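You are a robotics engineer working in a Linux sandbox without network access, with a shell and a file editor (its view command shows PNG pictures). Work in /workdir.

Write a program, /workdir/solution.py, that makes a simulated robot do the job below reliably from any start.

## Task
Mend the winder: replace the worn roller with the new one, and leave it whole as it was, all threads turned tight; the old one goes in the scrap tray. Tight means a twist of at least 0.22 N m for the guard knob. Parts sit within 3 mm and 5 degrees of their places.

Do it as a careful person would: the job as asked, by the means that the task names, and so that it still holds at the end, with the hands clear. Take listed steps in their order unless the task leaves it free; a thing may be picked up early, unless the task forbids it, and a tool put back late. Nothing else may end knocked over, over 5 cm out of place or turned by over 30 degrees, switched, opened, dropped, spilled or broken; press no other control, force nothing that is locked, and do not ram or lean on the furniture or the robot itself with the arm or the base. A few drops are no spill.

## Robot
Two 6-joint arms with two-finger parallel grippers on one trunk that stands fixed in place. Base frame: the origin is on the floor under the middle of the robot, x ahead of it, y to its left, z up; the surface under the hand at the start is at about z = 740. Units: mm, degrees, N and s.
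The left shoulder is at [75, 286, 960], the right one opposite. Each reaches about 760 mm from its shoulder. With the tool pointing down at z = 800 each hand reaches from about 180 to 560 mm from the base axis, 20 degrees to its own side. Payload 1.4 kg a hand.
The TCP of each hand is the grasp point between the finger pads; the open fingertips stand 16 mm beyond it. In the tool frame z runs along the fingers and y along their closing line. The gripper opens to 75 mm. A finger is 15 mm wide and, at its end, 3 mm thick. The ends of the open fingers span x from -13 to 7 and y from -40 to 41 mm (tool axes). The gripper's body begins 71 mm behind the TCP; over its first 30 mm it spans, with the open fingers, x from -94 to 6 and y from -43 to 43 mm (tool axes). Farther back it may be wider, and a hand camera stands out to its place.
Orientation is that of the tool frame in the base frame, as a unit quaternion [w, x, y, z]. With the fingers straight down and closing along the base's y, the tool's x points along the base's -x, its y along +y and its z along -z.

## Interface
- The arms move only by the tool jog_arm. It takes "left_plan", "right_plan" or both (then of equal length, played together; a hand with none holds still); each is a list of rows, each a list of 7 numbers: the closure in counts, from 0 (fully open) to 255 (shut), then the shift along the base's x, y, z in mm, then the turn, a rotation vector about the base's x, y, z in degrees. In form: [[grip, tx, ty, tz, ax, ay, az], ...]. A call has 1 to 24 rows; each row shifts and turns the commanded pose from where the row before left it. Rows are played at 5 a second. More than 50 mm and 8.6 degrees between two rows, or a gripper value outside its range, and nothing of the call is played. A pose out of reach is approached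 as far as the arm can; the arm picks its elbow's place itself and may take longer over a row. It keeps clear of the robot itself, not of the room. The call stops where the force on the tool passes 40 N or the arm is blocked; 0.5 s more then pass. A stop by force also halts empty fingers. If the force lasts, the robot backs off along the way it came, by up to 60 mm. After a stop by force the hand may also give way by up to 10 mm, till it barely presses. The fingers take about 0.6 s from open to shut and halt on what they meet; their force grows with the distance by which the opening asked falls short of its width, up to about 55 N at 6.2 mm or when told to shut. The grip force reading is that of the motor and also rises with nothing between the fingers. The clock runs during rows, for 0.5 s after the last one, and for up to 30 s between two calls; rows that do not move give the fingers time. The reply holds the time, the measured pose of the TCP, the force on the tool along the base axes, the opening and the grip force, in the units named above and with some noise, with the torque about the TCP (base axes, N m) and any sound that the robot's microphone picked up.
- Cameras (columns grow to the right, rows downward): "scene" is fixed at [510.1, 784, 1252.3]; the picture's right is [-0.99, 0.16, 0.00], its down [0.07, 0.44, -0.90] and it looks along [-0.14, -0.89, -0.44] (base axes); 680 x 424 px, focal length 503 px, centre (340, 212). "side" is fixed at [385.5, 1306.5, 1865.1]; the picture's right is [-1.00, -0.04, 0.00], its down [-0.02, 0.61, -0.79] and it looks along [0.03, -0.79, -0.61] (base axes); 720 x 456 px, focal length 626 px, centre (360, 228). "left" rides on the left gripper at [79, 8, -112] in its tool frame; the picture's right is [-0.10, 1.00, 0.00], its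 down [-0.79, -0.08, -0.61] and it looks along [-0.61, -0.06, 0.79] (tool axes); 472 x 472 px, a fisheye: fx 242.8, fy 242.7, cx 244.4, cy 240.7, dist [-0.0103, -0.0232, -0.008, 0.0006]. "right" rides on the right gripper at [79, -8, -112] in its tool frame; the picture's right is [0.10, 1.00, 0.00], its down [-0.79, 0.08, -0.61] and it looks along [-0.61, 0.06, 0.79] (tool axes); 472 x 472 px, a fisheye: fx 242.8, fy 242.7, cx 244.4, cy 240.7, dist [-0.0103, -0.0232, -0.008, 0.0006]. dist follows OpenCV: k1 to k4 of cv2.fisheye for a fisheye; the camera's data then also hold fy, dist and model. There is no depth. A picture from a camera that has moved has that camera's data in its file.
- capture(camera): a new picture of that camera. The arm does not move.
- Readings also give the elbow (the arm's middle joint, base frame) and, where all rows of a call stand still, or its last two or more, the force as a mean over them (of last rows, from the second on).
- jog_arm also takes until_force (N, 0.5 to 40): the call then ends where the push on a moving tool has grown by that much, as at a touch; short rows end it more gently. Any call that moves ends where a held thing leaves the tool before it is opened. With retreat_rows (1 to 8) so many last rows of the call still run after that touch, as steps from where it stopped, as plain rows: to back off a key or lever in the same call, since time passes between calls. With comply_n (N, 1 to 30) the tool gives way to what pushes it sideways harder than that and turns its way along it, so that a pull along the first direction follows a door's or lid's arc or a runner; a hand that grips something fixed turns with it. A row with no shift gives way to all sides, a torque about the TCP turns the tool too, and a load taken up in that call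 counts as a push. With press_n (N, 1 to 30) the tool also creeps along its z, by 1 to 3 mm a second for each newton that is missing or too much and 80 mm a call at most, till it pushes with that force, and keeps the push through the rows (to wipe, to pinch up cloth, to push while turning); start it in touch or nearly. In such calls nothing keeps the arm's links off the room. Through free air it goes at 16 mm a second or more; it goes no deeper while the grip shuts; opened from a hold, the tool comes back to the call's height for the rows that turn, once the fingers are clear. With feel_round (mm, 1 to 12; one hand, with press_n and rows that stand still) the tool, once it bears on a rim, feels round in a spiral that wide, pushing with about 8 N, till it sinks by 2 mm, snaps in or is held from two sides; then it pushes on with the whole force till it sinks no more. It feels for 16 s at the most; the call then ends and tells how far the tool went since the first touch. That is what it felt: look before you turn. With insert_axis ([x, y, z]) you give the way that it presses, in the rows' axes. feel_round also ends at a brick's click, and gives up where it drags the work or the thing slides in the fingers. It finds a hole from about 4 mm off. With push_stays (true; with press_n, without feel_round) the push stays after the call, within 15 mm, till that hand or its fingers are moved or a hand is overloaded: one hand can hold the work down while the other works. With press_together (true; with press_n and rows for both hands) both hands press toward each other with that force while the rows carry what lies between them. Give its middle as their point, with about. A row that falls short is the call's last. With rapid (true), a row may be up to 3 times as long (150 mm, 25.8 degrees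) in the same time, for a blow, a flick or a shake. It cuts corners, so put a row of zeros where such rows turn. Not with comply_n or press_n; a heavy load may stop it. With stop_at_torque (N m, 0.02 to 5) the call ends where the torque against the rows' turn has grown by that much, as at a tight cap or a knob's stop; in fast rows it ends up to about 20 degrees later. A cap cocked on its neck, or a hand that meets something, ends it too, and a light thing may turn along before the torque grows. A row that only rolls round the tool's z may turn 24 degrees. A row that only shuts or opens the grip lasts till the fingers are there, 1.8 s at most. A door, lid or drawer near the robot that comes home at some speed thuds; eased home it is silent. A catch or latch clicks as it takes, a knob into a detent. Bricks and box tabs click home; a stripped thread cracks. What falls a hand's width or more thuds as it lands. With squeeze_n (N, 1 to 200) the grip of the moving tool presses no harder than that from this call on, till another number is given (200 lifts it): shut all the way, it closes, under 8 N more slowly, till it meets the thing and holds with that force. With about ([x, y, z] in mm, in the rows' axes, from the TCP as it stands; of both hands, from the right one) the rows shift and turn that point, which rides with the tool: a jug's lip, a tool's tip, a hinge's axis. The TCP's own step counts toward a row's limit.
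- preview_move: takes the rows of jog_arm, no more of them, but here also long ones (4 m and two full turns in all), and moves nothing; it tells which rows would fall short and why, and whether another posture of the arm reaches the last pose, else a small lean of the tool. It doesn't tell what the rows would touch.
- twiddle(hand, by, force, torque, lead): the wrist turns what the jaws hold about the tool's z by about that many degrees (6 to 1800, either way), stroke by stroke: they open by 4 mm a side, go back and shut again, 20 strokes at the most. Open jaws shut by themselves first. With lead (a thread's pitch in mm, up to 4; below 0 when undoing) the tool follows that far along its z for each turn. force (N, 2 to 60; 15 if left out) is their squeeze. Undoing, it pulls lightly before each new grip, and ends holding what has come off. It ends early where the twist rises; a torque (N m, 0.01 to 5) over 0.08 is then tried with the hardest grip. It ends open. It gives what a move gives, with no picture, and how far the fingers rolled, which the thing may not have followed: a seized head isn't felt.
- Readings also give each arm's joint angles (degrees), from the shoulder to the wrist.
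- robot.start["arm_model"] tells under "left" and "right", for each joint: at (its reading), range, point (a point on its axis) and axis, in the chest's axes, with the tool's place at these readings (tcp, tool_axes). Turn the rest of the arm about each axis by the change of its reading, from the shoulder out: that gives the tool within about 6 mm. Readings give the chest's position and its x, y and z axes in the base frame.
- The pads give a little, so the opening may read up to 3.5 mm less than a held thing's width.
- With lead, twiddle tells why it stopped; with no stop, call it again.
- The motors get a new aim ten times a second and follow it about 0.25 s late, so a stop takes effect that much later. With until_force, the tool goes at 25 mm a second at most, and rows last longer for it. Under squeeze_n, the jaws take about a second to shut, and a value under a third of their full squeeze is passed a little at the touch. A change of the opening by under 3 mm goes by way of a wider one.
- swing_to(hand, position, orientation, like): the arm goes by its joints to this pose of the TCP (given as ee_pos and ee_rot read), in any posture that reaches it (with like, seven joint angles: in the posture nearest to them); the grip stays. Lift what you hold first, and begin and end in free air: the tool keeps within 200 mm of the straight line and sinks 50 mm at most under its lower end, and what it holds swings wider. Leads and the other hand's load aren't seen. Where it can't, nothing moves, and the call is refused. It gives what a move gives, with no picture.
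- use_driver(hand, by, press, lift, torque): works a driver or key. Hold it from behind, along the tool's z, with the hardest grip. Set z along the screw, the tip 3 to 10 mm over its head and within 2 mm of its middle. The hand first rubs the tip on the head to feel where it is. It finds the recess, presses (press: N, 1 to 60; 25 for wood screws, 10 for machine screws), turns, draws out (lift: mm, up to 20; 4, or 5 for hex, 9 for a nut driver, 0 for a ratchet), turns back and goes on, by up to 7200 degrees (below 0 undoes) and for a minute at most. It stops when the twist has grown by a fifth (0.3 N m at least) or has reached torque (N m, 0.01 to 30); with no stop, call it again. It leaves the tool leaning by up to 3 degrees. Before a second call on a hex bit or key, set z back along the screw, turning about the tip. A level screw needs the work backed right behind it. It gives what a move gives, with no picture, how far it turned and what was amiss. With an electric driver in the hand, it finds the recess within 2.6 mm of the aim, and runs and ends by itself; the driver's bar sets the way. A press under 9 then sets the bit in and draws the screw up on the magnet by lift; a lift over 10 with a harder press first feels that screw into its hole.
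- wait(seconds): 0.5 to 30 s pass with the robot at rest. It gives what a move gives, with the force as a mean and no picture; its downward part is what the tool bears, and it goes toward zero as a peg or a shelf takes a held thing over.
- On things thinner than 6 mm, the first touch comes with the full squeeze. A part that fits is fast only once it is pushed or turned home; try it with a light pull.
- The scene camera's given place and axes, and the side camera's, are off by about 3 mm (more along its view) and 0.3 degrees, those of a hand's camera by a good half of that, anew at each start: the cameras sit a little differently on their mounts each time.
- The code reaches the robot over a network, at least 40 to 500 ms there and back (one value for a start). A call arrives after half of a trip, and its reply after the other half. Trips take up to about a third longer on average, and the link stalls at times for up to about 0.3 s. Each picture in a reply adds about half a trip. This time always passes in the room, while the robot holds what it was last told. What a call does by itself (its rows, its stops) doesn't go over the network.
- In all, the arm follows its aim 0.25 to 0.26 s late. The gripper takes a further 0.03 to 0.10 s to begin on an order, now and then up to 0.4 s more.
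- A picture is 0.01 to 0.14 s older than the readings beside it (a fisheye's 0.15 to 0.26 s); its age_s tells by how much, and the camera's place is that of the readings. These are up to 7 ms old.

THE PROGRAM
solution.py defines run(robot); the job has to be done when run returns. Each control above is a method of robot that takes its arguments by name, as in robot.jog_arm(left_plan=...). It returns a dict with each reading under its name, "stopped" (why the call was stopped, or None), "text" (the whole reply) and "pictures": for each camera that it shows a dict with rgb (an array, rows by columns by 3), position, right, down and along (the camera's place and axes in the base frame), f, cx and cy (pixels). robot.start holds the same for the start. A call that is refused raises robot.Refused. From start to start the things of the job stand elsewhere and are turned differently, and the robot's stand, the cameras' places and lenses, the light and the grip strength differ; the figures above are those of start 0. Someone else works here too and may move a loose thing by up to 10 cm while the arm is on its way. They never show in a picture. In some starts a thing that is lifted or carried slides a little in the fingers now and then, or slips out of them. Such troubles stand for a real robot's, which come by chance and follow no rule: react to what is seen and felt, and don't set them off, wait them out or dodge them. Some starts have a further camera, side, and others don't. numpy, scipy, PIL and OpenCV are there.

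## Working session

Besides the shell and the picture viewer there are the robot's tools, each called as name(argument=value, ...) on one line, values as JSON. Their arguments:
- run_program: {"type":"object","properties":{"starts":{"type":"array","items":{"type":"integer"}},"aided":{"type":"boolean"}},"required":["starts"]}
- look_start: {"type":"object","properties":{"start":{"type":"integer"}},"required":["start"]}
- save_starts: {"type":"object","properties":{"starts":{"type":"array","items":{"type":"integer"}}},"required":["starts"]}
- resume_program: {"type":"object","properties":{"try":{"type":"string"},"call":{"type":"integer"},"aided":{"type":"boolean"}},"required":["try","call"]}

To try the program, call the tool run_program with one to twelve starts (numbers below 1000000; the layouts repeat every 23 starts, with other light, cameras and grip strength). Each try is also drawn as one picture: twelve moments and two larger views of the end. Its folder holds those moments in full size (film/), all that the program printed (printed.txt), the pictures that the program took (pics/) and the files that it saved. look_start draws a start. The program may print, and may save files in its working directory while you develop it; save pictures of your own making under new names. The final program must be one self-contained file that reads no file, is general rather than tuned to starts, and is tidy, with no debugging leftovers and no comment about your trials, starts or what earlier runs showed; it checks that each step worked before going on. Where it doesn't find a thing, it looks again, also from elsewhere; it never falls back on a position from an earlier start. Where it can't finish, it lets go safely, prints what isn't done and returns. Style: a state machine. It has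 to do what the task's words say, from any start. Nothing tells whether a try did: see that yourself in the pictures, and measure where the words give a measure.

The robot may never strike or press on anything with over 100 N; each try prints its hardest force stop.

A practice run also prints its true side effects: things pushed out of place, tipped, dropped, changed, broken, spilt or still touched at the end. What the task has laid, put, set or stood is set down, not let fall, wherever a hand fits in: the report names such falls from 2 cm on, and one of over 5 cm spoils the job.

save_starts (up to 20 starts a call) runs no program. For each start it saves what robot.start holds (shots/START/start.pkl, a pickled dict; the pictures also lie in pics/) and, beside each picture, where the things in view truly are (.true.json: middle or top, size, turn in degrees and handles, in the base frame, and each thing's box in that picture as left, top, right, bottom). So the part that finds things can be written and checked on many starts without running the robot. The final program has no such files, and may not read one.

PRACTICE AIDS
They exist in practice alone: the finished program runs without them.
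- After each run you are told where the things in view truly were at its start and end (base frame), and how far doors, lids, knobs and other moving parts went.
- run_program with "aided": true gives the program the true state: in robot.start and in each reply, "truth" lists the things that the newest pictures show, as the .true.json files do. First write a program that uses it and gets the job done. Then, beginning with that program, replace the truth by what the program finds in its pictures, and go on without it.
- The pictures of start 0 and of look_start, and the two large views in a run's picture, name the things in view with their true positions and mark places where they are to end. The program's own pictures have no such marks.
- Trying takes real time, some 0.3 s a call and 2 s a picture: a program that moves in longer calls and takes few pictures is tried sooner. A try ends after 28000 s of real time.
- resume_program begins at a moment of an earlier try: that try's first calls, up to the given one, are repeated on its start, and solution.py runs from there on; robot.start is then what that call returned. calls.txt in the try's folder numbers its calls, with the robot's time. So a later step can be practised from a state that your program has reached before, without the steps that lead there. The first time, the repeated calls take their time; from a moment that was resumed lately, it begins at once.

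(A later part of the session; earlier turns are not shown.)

```bash
cd /workdir && ls && ls old src && wc -l src/* && cat final.sh && cat src/e_bench.py
```

```text
build.sh
dsum.sh
final.sh
last.sh
old
pics
runs
shots
solution.py
src
start0
sum.sh
tmp
old:
dev1.py
final_032.py
final_042.py
src1
src_018
src_023
src_024
src_028
src_030
src_031
src_032
src_042

src:
a_head.py
b_view.py
c_winder.py
d_arm.py
e_bench.py
f_job.py
  129 src/a_head.py
  164 src/b_view.py
  363 src/c_winder.py
  380 src/d_arm.py
  457 src/e_bench.py
  350 src/f_job.py
 1843 total
#!/bin/bash
cd /workdir; cat src/[a-x]_*.py | grep -v '^ *print("   ' > solution.py
python - <<'P'
import ast,re,collections
src=open('solution.py').read().rstrip()+'\n'; open('solution.py','w').write(src)
t=ast.parse(src); words=collections.Counter(re.findall(r'[A-Za-z_]\w*',src))
for n in ast.walk(t):
    if isinstance(n,(ast.FunctionDef,ast.ClassDef)) and words[n.name]<2 and not n.name.startswith('__'): print('unused def',n.name)
    if isinstance(n,ast.Name) and isinstance(n.ctx,ast.Store) and words[n.id]<2: print('unused name',n.id,n.lineno)
    if isinstance(n,ast.Attribute) and isinstance(n.ctx,ast.Store) and words[n.attr]<2: print('unused attr',n.attr)
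    if isinstance(n,ast.FunctionDef):
        loads={x.id for x in ast.walk(n) if isinstance(x,ast.Name) and isinstance(x.ctx,ast.Load)}
        st={x.id for x in ast.walk(n) if isinstance(x,ast.Name) and isinstance(x.ctx,ast.Store)}|{a.arg for a in n.args.args}
        for s in st-loads-{'_','self','cls'}: print('unused local',n.name,s)
for i,l in enumerate(src.split('\n')):
    if len(l)>120: print('long',i+1,len(l))
print(len(src.split('\n')),'lines;',src.count('print('),'prints')
P
# ---------------------------------------------------------------- handling parts

HOVER = 45.0
SQUEEZE = 30.0
LEANS, ALL_LEANS = range(0, 41, 5), range(-40, 51, 5)
WIDE, NARROW = 17.0, 8.0    # by how much the open fingers are wider than a part
SPOTS = [(-120, y) for y in range(-200, 161, 30)] + [(x, y) for x in (-100, -40, 20) for y in (-270, -330, -390)]
LOOKOUTS = ((-110, 60, 0), (-90, 300, 0), (40, 90, -80), (30, 340, -50), (-90, -110, -20))   # the left hand's x, y, yaw
LOOKOUT_HEIGHT = 175.0
OFFSETS = ((0, 0), (0, 0), (1.5, 0), (-1.5, 0), (0, 1.5), (0, -1.5))    # round a pin's middle, one for each attempt


def hovering(tool):
    """The tool drawn back upwards, as steeply as keeps a part between its fingers."""
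    way = UP - tool.R[2, 1] * tool.R[:, 1]
    return tool.shifted(HOVER * way / norm(way))


def beyond(value, allowed):
    return max(0, min(allowed) - value, value - max(allowed))


class Bench:
    """Both arms and where the loose parts are: finding, picking up, carrying and setting down."""

    def __init__(self, robot):
        self.right, self.left = Arm(robot, "right"), Arm(robot, "left")
        self.busy = self.left
        self.places = {part: part.seat for part in (KNOB, GUARD, COLLAR, WORN_ROLLER)}
        self.failed_grasps = []

    def is_seated(self, part):
        return part in self.places and self.places[part] is part.seat

    def is_by_seat(self, part):
        return part in self.places and part.seat is not None and norm((self.places[part].p - part.seat.p)[:2]) < 60

    def is_askew(self, part):
        """Whether the part was last seen leaning on something."""
        place = self.places.get(part)
        if place is None or place is part.seat:
            return False
        height = part.box(place)[0][2] - ground_under(place.at(part.middle), self.grounds(part))
        return abs(height) > 4.5 or min(abs(tilt_of(place) - tilt) for tilt in part.tilts) > 1

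    def obstacles(self, *left_out):
        loose = [box for part, place in self.places.items() if part not in left_out for box in part.boxes(place)]
        return [TABLE_BOX, PLATE_BOX, BLOCK_BOX, UNDER_MANDREL, *FITTINGS, *loose]

    def grounds(self, part):
        """The boxes on which the part may come to rest."""
        boxes = [TABLE_BOX, PLATE_BOX, BLOCK_BOX]
        for other, height in ((GUARD, 4), (WORN_ROLLER, 24), (NEW_ROLLER, 24), (TRAY, TRAY_FLOOR)):
            if other is not part and other in self.places:
                low, high = other.box(self.places[other])
                boxes.append((low, (*high[:2], low[2] + height)))
        return boxes

    # -- getting about

    def arms(self):
        """The arms that can go and look: the busy one first, and alone while it holds something."""
        return [self.busy] + [arm for arm in (self.left, self.right) if arm is not self.busy and not self.busy.part]

    def take_turn(self, arm):
        """Let this arm work, with the other one out at its own side."""
        idle = self.busy
        if idle is not arm:
            self.travel(idle, idle.base() * pointing_down([300, idle.side * 380, TABLE_HEIGHT + 220], lean=10))
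            self.busy = arm

    def travel(self, arm, goal):
        """Go to the goal, as low as is clear of everything on the way."""
        start, boxes = arm.pose, self.obstacles()
        shape = hand_points(arm.gap)
        if arm.part:
            shape = np.vstack([shape, arm.held.at(arm.part.points)])
        last = arm.joints_for(arm.near(goal))
        for height in np.arange(min(start.p[2], goal.p[2]), 300, 7):
            first, second = (q if height <= pose.p[2] else arm.joints_for(arm.near(Pose([*pose.p[:2], height], pose.R)))
                             for pose, q in ((start, arm.q), (goal, last)))
            way = first + np.outer(np.linspace(0, 1, 16), second - first)
            if all(clearance(arm.pose_at(q).at(shape), boxes) > 12 and arm.room_to_stand(q) > 3 for q in way):
                break
        for q in [first] * (first is not arm.q) + [second] + [last] * (second is not last):
            arm.swing(q)

    def lookout(self, arm, number):
        x, y, yaw = LOOKOUTS[number]
        return pointing_down([x, arm.side * y, LOOKOUT_HEIGHT], arm.side * yaw, 10)

    def lift(self, arm, height):
        """Raise the tool straight up to about this height."""
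        goal = Pose([*arm.pose.p[:2], height], arm.pose.R)
        for _ in range(3):
            if arm.pose.p[2] < height - 5:
                arm.line(arm.near(goal), speed=40)

    # -- looking

    def see(self, part, view):
        """Note where the part is, if this picture shows it."""
        seated = self.is_by_seat(part) and is_on_seat(view, part)
        place = part.seat if seated else spot_part(view, part, self.grounds(part), self.places.get(part))
        if place is not None:
            self.places[part] = place
        return place is not None

    def see_neighbours(self, view, part, point):
        """Note whether other loose parts have been moved near this point."""
        for other, place in self.places.items():
            if other is not part and place is not other.seat and norm(place.p - point) < 170:
                now = spot_part(view, other, self.grounds(other), place)
                if now is not None and 15 < norm(now.p - place.p) < 120:
                    self.places[other] = now

    def sightings(self, part):
        """Pictures of the part: from here, from over its last place, and from all over the table with either hand."""
        view = self.busy.look()
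        if self.see(part, view):
            yield view
        for arm in self.arms():
            lookouts = [self.lookout(arm, number) for number in range(len(LOOKOUTS))]
            if part in self.places:
                over = [*self.places[part].p[:2], LOOKOUT_HEIGHT]
                lookouts = [pointing_down(over, -arm.side * yaw, 10) for yaw in (0, 80)] + lookouts
            for lookout in filter(arm.within_reach, lookouts):
                self.take_turn(arm)
                self.travel(arm, lookout)
                view = arm.look()
                if self.see(part, view):
                    yield view
        self.places.pop(part, None)
        raise Trouble(f"the {part.name} is nowhere to be seen")

    def find(self, part):
        return next(self.sightings(part))

    def views_round(self, point):
        """Pictures of the point from several sides."""
        views, over = [], [*point[:2], 124 + point[2] / 2]
        for arm in self.arms():
            lookouts = [pointing_down(over, -arm.side * yaw, 10) for yaw in (80, 10, -60)]
            for lookout in filter(arm.within_reach, lookouts * (len(views) < 2)):
                self.take_turn(arm)
                self.travel(arm, lookout)
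                views.append(arm.look())
        return views

    def examine(self, part):
        """Note how the part rests about its supposed place. Returns whether it is there."""
        for _ in range(3):
            point = self.places[part].at(part.middle)
            views = self.views_round(point)
            seated = self.is_by_seat(part) and sum(is_on_seat(view, part) for view in views) > 1
            place = part.seat if seated else place_from(views, part, self.grounds(part))
            if place is None:
                return False
            self.places[part] = place
            if norm(place.at(part.middle) - point) < 30:
                break
        return True

    def track_down(self, part):
        """Find a part that may have fallen, and may lie anyhow."""
        sightings = self.sightings(part)
        while part not in self.places or not self.examine(part):
            next(sightings)

    def holds(self, arm):
        return arm.part is not None and abs(arm.gap - arm.part.width_in(arm.held)) < 4

    def check_hold(self, arm):
        """Make sure that the part is still held, and see whether it has shifted in the fingers. Returns the picture."""
        part = arm.part
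        if not self.holds(arm):
            raise Trouble(f"the {part.name} has slipped out of the fingers")
        view = arm.look()
        place = arm.pose * arm.held
        fits = [fit_part([view], part, place.shifted(-drop * UP), vec(0.7, 0.7, 3, 2, 2, 0.5), (4, 2, 2))
                for drop in (0, 4, 8, 12)]
        ratings = [rating(view, part, *fit) for fit in fits]
        slid = fits[np.argmax(ratings)][0]
        print("   hold", part.name, np.round(ratings, 2), place.to(slid))
        aside = (slid.p - place.p) * (1, 1, 0)
        if max(ratings) > 0.45 and place.p[2] - slid.p[2] > 3:
            arm.held = arm.pose.inverse() * slid
        elif max(ratings) > 0.7 and norm(aside) > 0.5:
            arm.held = arm.pose.inverse() * place.shifted(aside * (1 - 0.5 / norm(aside)))
        return view

    # -- choosing

    def elbow_room(self, part, place, held, spare):
        """The space round the hand, opened so much wider than the part, when it has come down to it at this place."""
        if place is part.seat:
            return np.inf
        tool, level = place * held.inverse(), part.box(place)[0][2]
        hand = tool.at(hand_points(part.width_in(held) + spare))
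        if hand[:, 2].min() < level - 7:
            return -1.0
        room = clearance(hand, [box for box in self.obstacles(part, TRAY) if box[1][2] > level + 5])
        return min(room, tool.at(body_points(60))[:, 2].min() - level - 3)

    def opening_for(self, part, place, held):
        roomy = self.elbow_room(part, place, held, WIDE) > min(3, self.elbow_room(part, place, held, NARROW) - 1)
        return part.width_in(held) + (WIDE if roomy else NARROW)

    def awkwardness(self, arm, part, place, held):
        """How hard it is for the hand to come down to the part at this place; infinite if it cannot."""
        tool, room = place * held.inverse(), self.elbow_room(part, place, held, WIDE)
        if room < 0 and self.elbow_room(part, place, held, NARROW) < 0:
            return np.inf
        margin = arm.margin_at(tool)
        hover = arm.within_reach(hovering(tool)) if margin >= 0 else None
        if hover is None:
            return np.inf
        hand = tool.at(OPEN_HAND)
        behind = (hand[:, 0] - 0.45 * hand[:, 2]).max()     # how far the hand stands out towards the leaflet
        failures = sum(place is not part.seat and norm(tool.to(failed)) < 25 for failed in self.failed_grasps)
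        return (max(0, 6 - margin) + 0.1 * max(0, 15 - room) ** 2 + 0.3 * max(0, behind - 85)
                + norm(tool.to(hover)[3:]) + 60 * failures)

    def best_grasp(self, arm, part, place, leans, settled=False):
        """The best grasp's cost, and the part's place and hold for it.

        The part is to stand upright at one of the leans. A hand that has `settled` over it is loath to turn.
        """
        usual, reluctance = (yaw_of(arm.pose), 0.2) if settled else (-5 * arm.side, 0.03)

        def option(stance, tilt, lean, higher=0, yaw=0):
            held = part.hold(lean, tilt, higher, yaw)
            askance = (yaw_of(stance) + yaw - usual + 180) % 360 - 180
            cost = 0.15 * abs(lean) + reluctance * abs(askance) + 3 * beyond(lean_of(held), leans) + 0.8 * higher
            cost += 100 * (tilt == 0 and yaw != 0)    # a grip across the guard's tab serves only to move it
            return cost, (stance * part.rest(tilt), held)

        if place is part.seat:
            options = [(0.15 * lean, (place, part.hold(lean))) for lean in leans]
        else:
            ways = [(*stance, lean) for stance in part.stances(place) for lean in ALL_LEANS]
            options = [option(*way) for way in ways]
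            options += [option(stance, 0, lean, higher=10) for stance, tilt, lean in ways if tilt == 0]
            options += [option(stance, 90 * part.is_round, lean, yaw=yaw) for stance, tilt, lean in ways
                        if abs(tilt - 90) < 20 or not part.is_round for yaw in (-90, 90)]
        return cheapest(options, lambda option: self.awkwardness(arm, part, *option))

    def room_for(self, part, place):
        """The space between the part at this place and the other things on the table."""
        footprint = place.at(part.points) * (1, 1, 0)
        return min(clearance(footprint, self.obstacles(part)[1:]), footprint[:, 0].min() - WORK_AREA[0][0] - 15)

    def best_place(self, arm, spots, surcharge):
        """The best way to set the held part down, as nearly upright as can be, on one of these (cost, point) spots."""
        part, lean = arm.part, lean_of(arm.held)
        way = 1 if lean > 0 else -1

        def extra(place):
            cost = self.awkwardness(arm, part, place, arm.held)
            return cost + surcharge(place) if cost < np.inf else cost

        for tilt in part.tilts:
            needed = lean - way * tilt
            askew = [angle for angle in (0, 5, 10, 15) if angle <= max(0, abs(needed) - 30)
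                     and beyond(needed - np.sign(needed) * angle, ALL_LEANS) < 3]
            options = [(cost + 0.03 * abs(yaw) + angle,
                        standing(point, -arm.side * yaw) * part.rest(way * tilt + np.sign(needed) * angle))
                       for cost, point in spots for yaw in range(-75, 121, 15) for angle in askew]
            place = cheapest(options, extra)[1]
            if place is not None:
                return place
        raise Trouble(f"there is no place for the {part.name}")

    def leans_for_seat(self, part):
        """The leans with which the right hand can bring a part down onto its pins."""
        places = (part.seat, Pose([*part.seat.p[:2], STUD_TOP + 20]))
        margins = {lean: min(self.right.margin_at(place * part.hold(lean).inverse()) for place in places)
                   for lean in LEANS}
        return [lean for lean in LEANS if margins[lean] >= min(3, max(margins.values()))]

    # -- picking up and setting down

    def hover_over(self, part, arms, leans):
        """Bring the open hand of the first arm that can over the part, wherever that is by then.

        Returns the arm, and the part's place and hold for the grasp.
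        """
        if part not in self.places:
            self.find(part)
        settled = None
        for _ in range(5):
            grasps = ((arm, self.best_grasp(arm, part, self.places[part], leans, arm is settled)[1]) for arm in arms)
            arm, grasp = next((pair for pair in grasps if pair[1]), (None, None))
            if arm is None:
                raise Trouble(f"no hand can get at the {part.name}")
            tool = grasp[0] * grasp[1].inverse()
            hover = arm.near(hovering(tool))
            away = arm.pose.to(hover)
            if arm is settled and norm(away[:3]) < 18 and norm(away[3:]) < 20:
                return arm, *grasp
            self.take_turn(arm)
            arm.open(part.width + WIDE)
            self.travel(arm, hover)
            view = arm.look() if self.is_seated(part) or self.is_askew(part) else self.find(part)
            self.see_neighbours(view, part, self.places[part].p)
            if norm(arm.pose.p - hover.p) > 30:    # the hand had to go elsewhere to see the part
                self.failed_grasps.append(tool)
            settled, arms = self.busy, sorted(arms, key=lambda other: other is not arm)
        raise Trouble(f"the {part.name} does not stay where it was seen")

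    def pick_up(self, part, arms, leans=LEANS):
        """Take the part with the first of these arms that can. Returns that arm."""
        arm, place, held = self.hover_over(part, arms, leans)
        seated, grasp, opening = self.is_seated(part), place * held.inverse(), self.opening_for(part, place, held)
        self.failed_grasps.append(grasp)
        if opening != part.width + WIDE:
            arm.open(opening)
        arm.line(grasp.shifted(6 * arm.arc()), free=True)
        view = arm.look()
        if arm.pose.p[2] > grasp.p[2] + 20:
            raise Trouble(f"something is in the way to the {part.name}")
        if not seated and not behind_block(view, place.at(part.middle))[0]:
            place, share = fit_resting([view], part, place)
            print("   between", part.name, round(share, 2), round(likeness(view, part, place), 2))
            if rating(view, part, place, share) < 0.35:
                raise Trouble(f"the {part.name} is not between the fingers")
        grasp = place * held.inverse()
        arm.trim(grasp, above=6, within=2, height=3.5, lean=1.5, tries=5)
        arm.dip(grasp.p[2])
        arm.shut(SQUEEZE)
        if abs(arm.gap - part.width_in(held)) > 3:
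            raise Trouble(f"the fingers have missed the {part.name}")
        view, across = arm.look(), arm.pose.R[:, 1]
        place = place.shifted(across * (across @ (arm.pose.at(PAD) - grasp.at(PAD))))    # centred by the fingers
        measured, share = fit_resting([view], part, place)
        print("   grasp", part.name, round(share, 2), place.to(measured), "lean", round(lean_of(held)), "tilt", round(tilt_of(place)), "gap", arm.gap)
        arm.part = part
        arm.held = arm.pose.inverse() * (measured if share > 0.4 and norm(measured.p - place.p) < 6 else place)
        del self.places[part]
        self.draw_out(arm, *part.box(place))
        self.lift(arm, arm.pose.p[2] + (STUD_TOP + 15 - place.p[2] if seated else 30))
        self.check_hold(arm)
        self.failed_grasps.clear()
        return arm

    def draw_out(self, arm, low, high):
        """If the held part, with these corners, lies under the mandrel, slide it out towards the robot."""
        near, far = vec(*MANDREL_BOX)
        if high[2] < near[2] and (low - 3 < far)[:2].all() and (high + 3 > near)[:2].all():
            arm.line(arm.pose.shifted(4 * UP), speed=20)
            arm.line(arm.pose.shifted(vec(near[0] - 12 - high[0], 0, 2)), speed=25)

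    def tool_for(self, arm, place):
        """The tool's pose that has the held part at this place."""
        return place * arm.held.inverse()

    def carry_over(self, arm, place):
        """Bring the held part over this place. Returns the picture from there."""
        self.travel(arm, self.tool_for(arm, place).shifted(35 * UP))
        return self.check_hold(arm)

    def lower(self, arm, place):
        """Ease the held part down till it rests on something. Returns how far over this place that is."""
        def left():
            return (arm.pose * arm.held).p[2] - place.p[2]

        for _ in range(3):
            goal = arm.pose.shifted(-(max(0, left()) + 7) * UP)
            arm.line(goal, speed=15)
            if arm.pose.p[2] > goal.p[2] + 3.5:
                break
        arm.play([arm.q])
        print("   lowered", _, (arm.pose * arm.held).p - place.p)
        return left()

    def release(self, arm, place):
        part = arm.part
        if not self.holds(arm):
            raise Trouble(f"the {part.name} has slipped out of the fingers")
        self.places[part] = place
        arm.open(part.width_in(arm.held) + WIDE)
        self.lift(arm, arm.pose.p[2] + HOVER)
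        self.find(part)

    def set_down(self, arm, place):
        """From over the place: set the held part down there, and see how it has come to rest."""
        arm.line(self.tool_for(arm, place).shifted(9 * UP))
        if self.lower(arm, place) > 16:
            raise Trouble(f"the {arm.part.name} does not go all the way down")
        self.release(arm, place)

    def lay_aside(self, arm, wish, taker, leans=LEANS):
        """Set the held part down on a free spot near the wish, where the arm `taker` can pick it up well."""
        part = arm.part

        def surcharge(place):
            room = self.room_for(part, place)
            if room < 8:
                return np.inf
            return 0.2 * max(0, 45 - room) + min(500, self.best_grasp(taker, part, place, leans)[0])

        place = self.best_place(arm, [(0.05 * norm(vec(*spot) - wish), (*spot, 0)) for spot in SPOTS], surcharge)
        self.see_neighbours(self.carry_over(arm, place), part, place.p)
        if self.room_for(part, place) < 5:
            raise Trouble(f"the spot for the {part.name} is no longer free")
        self.set_down(arm, place)

    def fetch(self, part, leans, wish):
        """Get the part into the right hand, to stand upright at one of the leans; move or right it first if need be."""
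        arm = self.busy
        for _ in range(6):
            if arm.part:
                self.lay_aside(arm, wish, self.right, leans)
            level = not self.is_askew(part)
            arm = self.pick_up(part, (self.right, self.left), leans)
            lean = lean_of(arm.held)
            usual = part.width_in(arm.held) == part.width and norm(arm.held.p - part.hold(lean).p) < 6
            if level and usual and arm is self.right and beyond(lean, leans) < 4:
                return
        raise Trouble(f"the {part.name} cannot be brought upright into the right hand")

    def rests_at(self, arm, height):
        """The held part has come down on something this high: that tells its true distance from the hand's camera."""
        eye = arm.look().pose.p
        place = arm.pose * arm.held
        sight, error = place.at(arm.part.middle) - eye, height - place.p[2]
        print("   rests", round(error, 1))
        if abs(error) < 7:
            arm.held = arm.pose.inverse() * place.shifted(sight * error / sight[2])

    def thread_on(self, part, entries):
        """Lower the held part over its pins, which it meets at these heights, and leave it seated."""
        arm = self.right

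        def at(height, offset=(0, 0)):
            return self.tool_for(arm, Pose([*(part.seat.p[:2] + offset), height]))

        self.travel(arm, at(entries[0] + 18))
        for offset in OFFSETS:
            self.check_hold(arm)
            arm.line(at(entries[0], offset).shifted(6 * arm.arc()), speed=30)
            for entry, depth in zip(entries, (*entries[1:], entries[-1] - 13)):
                arm.look()
                arm.trim(at(entry, offset), above=4, height=1.5, lean=1)
                print("   over", entry, (arm.pose * arm.held).p, arm.pose.to(at(entry, offset).shifted(4 * arm.arc())))
                arm.dip(at(depth + 4).p[2])
            print("   in", (arm.pose * arm.held).p, arm.reply["right_ft_force"])
            if arm.pose.p[2] < at(entries[-1] - 3.5).p[2]:
                arm.line(at(part.seat.p[2]), speed=25)
                if self.lower(arm, part.seat) < 5:
                    return self.release(arm, part.seat)
            if part.is_round:
                self.rests_at(arm, entries[-1])
            self.lift(arm, at(entries[0] + 15).p[2])
        raise Trouble(f"the {part.name} does not go over its pin")
```

```bash
cd /workdir && cat src/f_job.py
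```

```text
# ---------------------------------------------------------------- the knob

KNOB_TRAVEL = KNOB.play
PULL = 8.0                 # mm that a light pull on the knob asks of the arm
LIGHT_SQUEEZE = 20.0       # N at which the fingers slip before they harm the thread
TIGHT = 0.6                # N m as read: well over 0.22 N m, whatever the wrist's friction adds


class Strokes:
    """Turning the knob on its stud, as far with each grip as the right arm can."""

    def __init__(self, arm):
        self.arm = arm
        yaws, best = np.arange(-90, 151, 15), (0, None)
        for self.lean in range(0, 26, 5):
            reached = [arm.margin_at(self.grip_at(yaw, KNOB_TRAVEL + 20)) > 0 for yaw in yaws]
            for i in range(len(yaws)):
                for j in range(i + 2, min(i + 13, len(yaws))):
                    worth = yaws[j] - yaws[i] + 100 - 2 * self.lean - 0.05 * abs(yaws[i] + yaws[j] - 60)
                    if all(reached[i:j + 1]) and worth > best[0]:
                        best = (worth, (yaws[i], yaws[j], self.lean))
        if best[1] is None:
            raise Trouble("the knob is out of reach")
        self.low, self.high, self.lean = best[1]
        self.middle = (self.low + self.high) / 2
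        self.most = int(2 * 360 * KNOB_TRAVEL / THREAD_PITCH / (self.high - self.low))
        print("   strokes", best[1])

    def grip_at(self, yaw, rise=KNOB_TRAVEL - 2):
        return standing(KNOB.seat.p + rise * UP, yaw) * KNOB.hold(self.lean).inverse()

    def take(self, yaw, squeeze, rise=KNOB_TRAVEL - 2, look=False):
        """Open, turn the hand to this yaw and grip the knob."""
        arm = self.arm
        arm.open(KNOB.width + 22)
        start = yaw_of(arm.pose)
        count = int(abs(yaw - start) / 13) + 2
        arm.through([self.grip_at(start + (yaw - start) * part, rise) for part in eased(count)], rapid=True)
        if look:
            arm.look()
        arm.trim(self.grip_at(yaw, rise), within=2, height=3, lean=2, tries=3)
        arm.shut(squeeze)
        if abs(arm.gap - KNOB.width) > 3:
            raise Trouble("the fingers have missed the knob")

    def poses(self, angles, rises):
        """The tool's poses as the gripped knob is turned and raised by these amounts."""
        axis, here = KNOB.seat, self.arm.pose
        return [axis * standing(rise * UP, angle) * axis.inverse() * here for angle, rise in zip(angles, rises)]

    def turn_to(self, yaw, rise, **options):
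        angle = yaw - yaw_of(self.arm.pose)
        parts = eased(int(abs(angle) / 11) + 2)
        self.arm.through(self.poses(angle * parts, rise * parts), rapid=True, **options)

    def comes_off(self):
        """Pull lightly, and tell whether the knob follows."""
        before = self.arm.pose.p[2]
        for needed in (1.2, 2.5, 7):
            self.arm.through(self.poses((0, 0, 0), PULL * vec(1, 2, 3) / 3))
            print("   pull", round(self.arm.pose.p[2] - before, 1))
            if self.arm.pose.p[2] - before < needed:
                return False
        return True

    def unscrew(self):
        """Ends with the knob in the hand."""
        arm = self.arm
        for count in range(self.most):
            self.take(self.low, 45 if count % 8 == 0 else SQUEEZE, look=count % 4 == 0)
            held = arm.pose.inverse() * standing(KNOB.seat.p + KNOB_TRAVEL * UP, yaw_of(arm.pose))
            self.turn_to(self.high, 0.5)
            if self.comes_off():
                arm.part, arm.held = KNOB, held
                return
        raise Trouble("the knob does not come off its stud")

    def start_thread(self, offset):
        """Set the held knob on the stud and turn it. Returns whether the thread has caught."""
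        arm = self.arm
        on_stud = standing([*(KNOB.seat.p[:2] + offset), STUD_TOP], self.middle) * arm.held.inverse()
        arm.line(on_stud.shifted(6 * arm.arc()), speed=30)
        arm.look()
        arm.trim(on_stud, above=4, height=1.5)
        print("   over", (arm.pose * arm.held).p)
        arm.dip(on_stud.p[2] - 2.5)
        print("   on", (arm.pose * arm.held).p)
        self.turn_to(self.low, -2)
        print("   turned", (arm.pose * arm.held).p)
        return not self.comes_off()

    def tighten(self):
        """Run the knob down till it resists, then pull it tight."""
        for count in range(self.most):
            self.take(self.high, LIGHT_SQUEEZE, look=count % 4 == 3)
            for _ in range(2):
                if self.runs_freely():
                    break
                if self.pull_tight():
                    return
                self.arm.shut(LIGHT_SQUEEZE)
        raise Trouble("the knob does not get tight")

    def runs_freely(self):
        """Turn the knob down to the end of the stroke, unless something resists."""
        try:
            self.turn_to(self.low, -0.5, relax=False, stop_at_torque=0.3)
        except Trouble:
            return False
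        print("   in", round(yaw_of(self.arm.pose)), self.arm.twist)
        return self.arm.twist <= 0.25

    def pull_tight(self):
        """Turn on slowly with the hardest grip. Returns whether the knob resists as a tight one does."""
        self.take(self.middle + 20, 55, rise=1)
        for count, pose in enumerate(self.poses(-np.arange(3, 46, 3), np.zeros(15))):
            self.arm.through([pose], relax=False)
            print("   twist", round(yaw_of(self.arm.pose), 1), self.arm.twist)
            if self.arm.twist > TIGHT or count > 3 and self.arm.twist < 0.2:
                break
        return self.arm.twist > TIGHT


# ---------------------------------------------------------------- the job

PARKING = {KNOB: (-120, -50), GUARD: (-120, -170), COLLAR: (-120, 40), NEW_ROLLER: (-100, -270)}
MOST_MISHAPS, MOST_STEPS = 5, 40    # in one state, and in all


class Job(Bench):
    """The states of the job. Each can be begun afresh after a mishap, and returns the next one's name."""

    def survey(self):
        self.calibrate(self.left)
        self.travel(self.left, self.lookout(self.left, 1))
        self.find(TRAY)
        self.calibrate(self.right)
        self.find(NEW_ROLLER)
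        return "take_off_knob"

    def take_off_knob(self):
        arm = self.right
        if self.is_seated(KNOB):
            self.reach_for_knob().unscrew()
            del self.places[KNOB]
            self.lift(arm, arm.pose.p[2] + 12)
        self.take_off(KNOB, PARKING[KNOB], arm)
        return "take_off_guard"

    def take_off_guard(self):
        self.take_off(GUARD, PARKING[GUARD], self.right)
        return "take_off_collar"

    def take_off_collar(self):
        self.take_off(COLLAR, PARKING[COLLAR], self.right)
        return "take_off_worn_roller"

    def take_off_worn_roller(self):
        self.take_off(WORN_ROLLER, self.right.base().at([350, 0, 0])[:2], self.left)
        return "scrap_worn_roller"

    def scrap_worn_roller(self):
        """Only the left arm reaches the tray."""
        if TRAY not in self.places:
            self.find(TRAY)
        arm = self.busy
        if not arm.part and self.is_scrapped():
            return "fit_new_roller"
        if not arm.part:
            arm = self.pick_up(WORN_ROLLER, (self.left, self.right))
        if arm is self.right:
            return "take_off_worn_roller"
        tray = self.places[TRAY]
        place = self.best_place(arm, [(0, tray.p + TRAY_FLOOR * UP)], lambda place: 0)
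        self.travel(arm, self.tool_for(arm, place).shifted(55 * UP))
        self.check_hold(arm)
        if not self.see(TRAY, arm.look()):
            self.travel(arm, self.lookout(arm, 1))
            self.find(TRAY)
        if norm(self.places[TRAY].p - tray.p) > 10 or arm.pose.p[2] > 150:
            raise Trouble("the scrap tray is not where it was")
        self.set_down(arm, place)
        if not self.is_scrapped():
            raise Trouble("the worn roller is not in the tray")
        return "fit_new_roller"

    def fit_new_roller(self):
        self.fit(NEW_ROLLER, (PIN_TOP,))
        return "fit_collar"

    def fit_collar(self):
        self.fit(COLLAR, (PIN_TOP,))
        return "fit_guard"

    def fit_guard(self):
        """Held by its tab the guard droops, and meets the stud and the pins a little early."""
        self.fit(GUARD, (STUD_TOP + 2.5, PIN_TOP + 2))
        return "fit_knob"

    def fit_knob(self):
        arm = self.right
        if self.is_seated(KNOB):
            return "tighten_knob"
        strokes = Strokes(arm)
        self.fetch(KNOB, [strokes.lean], PARKING[KNOB])
        over_stud = standing(KNOB.seat.p + (KNOB_TRAVEL + 18) * UP, strokes.middle)
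        for offset in OFFSETS:
            self.travel(arm, self.tool_for(arm, over_stud))
            self.check_hold(arm)
            if strokes.start_thread(offset):
                self.places[KNOB], arm.part = KNOB.seat, None
                return "tighten_knob"
        raise Trouble("the knob's thread does not catch")

    def tighten_knob(self):
        arm = self.right
        if not self.is_seated(KNOB):
            return "fit_knob"
        strokes = Strokes(arm) if arm.grip == 255 else self.reach_for_knob()
        strokes.tighten()
        arm.open(KNOB.width + 22)
        self.lift(arm, arm.pose.p[2] + HOVER)
        return "inspect"

    def inspect(self):
        arm = self.right
        self.travel(arm, pointing_down(KNOB.seat.p + (-10, 20, 80), lean=10))
        view = arm.look()
        for part in (GUARD, KNOB):
            print("   seat", part.name, part.seat.to(fit_part([view], part, part.seat, vec(0.7, 0.7, 5, 0, 0, 0))[0]))
            if not is_on_seat(view, part):
                raise Trouble(f"the {part.name} does not sit in its place")
        self.travel(arm, self.lookout(arm, 0))
        return "done"

    # -- steps that the states share

    def calibrate(self, arm):
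        self.take_turn(arm)
        for lookout in (None, (280, 100), (330, 220), (250, 0), (250, 330)):
            arm.refer_to(Pose(TABLE_HEIGHT * UP))
            if lookout:
                arm.swing(arm.joints_for(pointing_down([lookout[0], arm.side * lookout[1], 240], lean=12)))
            view = arm.capture()
            winder = spot_winder(view)
            if winder is not None:
                arm.refer_to(winder)
                if arm.locate(view) >= 100:
                    return
        raise Trouble(f"the {arm.hand} hand's camera does not find the winder")

    def reach_for_knob(self):
        """Bring the open right hand round the knob on its stud. Returns the strokes that it can make there."""
        arm = self.right
        self.take_turn(arm)
        arm.open(KNOB.width + 22)
        self.travel(arm, pointing_down(KNOB.seat.p + (-15, 0, 70), lean=10))
        arm.look()
        strokes = Strokes(arm)
        arm.line(strokes.grip_at(max(0, strokes.low), 25))
        arm.look()
        arm.line(strokes.grip_at(max(0, strokes.low)), speed=40)
        return strokes

    def take_off(self, part, wish, taker):
        """Unless the part already lies on the table, put it there."""
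        arm = self.busy
        if not arm.part:
            if part in self.places and part.box(self.places[part])[0][2] < 2 and not self.is_askew(part):
                return
            arm = self.pick_up(part, (self.right, self.left), self.leans_for_seat(part))
        self.lay_aside(arm, wish, taker)

    def fit(self, part, entries):
        if not self.is_seated(part):
            self.fetch(part, self.leans_for_seat(part), PARKING[part])
            self.thread_on(part, entries)
        if not self.is_seated(part):
            raise Trouble(f"the {part.name} does not sit in its place")

    def is_scrapped(self):
        roller = self.places.get(WORN_ROLLER)
        if roller is None:
            return False
        return (abs(self.places[TRAY].inverse().at(roller.at(WORN_ROLLER.middle))) < (65, 45, 30)).all()

    # -- mishaps

    def recover(self, part):
        """Lift the working hand clear; unless it still holds the part in question, see where that is."""
        self.back_off()
        if part and not self.busy.part:
            self.track_down(part)

    def back_off(self):
        arm, part = self.busy, self.busy.part
        clear = min(arm.pose.p[2] + HOVER, LOOKOUT_HEIGHT)
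        if part:
            place = arm.pose * arm.held
            arm.shut(SQUEEZE)
            try:
                if self.holds(arm):
                    self.lift(arm, clear)
                    return
            except Trouble:
                pass
            self.places[part] = standing([*place.p[:2], ground_under(place.p, self.grounds(part))], yaw_of(place))
        arm.open(arm.gap + WIDE if arm.grip == 255 and arm.gap > 5 else arm.gap)
        self.lift(arm, clear)
        arm.open(max(arm.gap, 50))

    def give_up(self, refused):
        """Leave the hands empty and clear, as far as that can be done."""
        for step in (self.back_off, self.empty_hand, self.back_off):
            try:
                step()
            except (Trouble, refused) as trouble:
                print(f"letting go: {trouble}")

    def empty_hand(self):
        arm = self.busy
        if arm.part:
            self.lay_aside(arm, arm.pose.p[:2], arm)


STATES = {    # in their order, each with the part that it handles
    "survey": None, "take_off_knob": KNOB, "take_off_guard": GUARD, "take_off_collar": COLLAR,
    "take_off_worn_roller": WORN_ROLLER, "scrap_worn_roller": WORN_ROLLER, "fit_new_roller": NEW_ROLLER,
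    "fit_collar": COLLAR, "fit_guard": GUARD, "fit_knob": KNOB, "tighten_knob": KNOB, "inspect": None,
}


def run(robot):
    job, state, mishaps = Job(robot), "survey", 0
    for _ in range(MOST_STEPS):
        try:
            if mishaps:
                job.recover(STATES[state])
            state, mishaps = getattr(job, state)(), 0
        except (Trouble, robot.Refused) as trouble:
            mishaps += 1
            print(f"{state}: {trouble}")
        if state == "done":
            print("The winder is mended.")
            return
        if mishaps > MOST_MISHAPS:
            break
    job.give_up(robot.Refused)
    states = list(STATES)
    print("Not done:", ", ".join(states[states.index(state):]).replace("_", " "))
```

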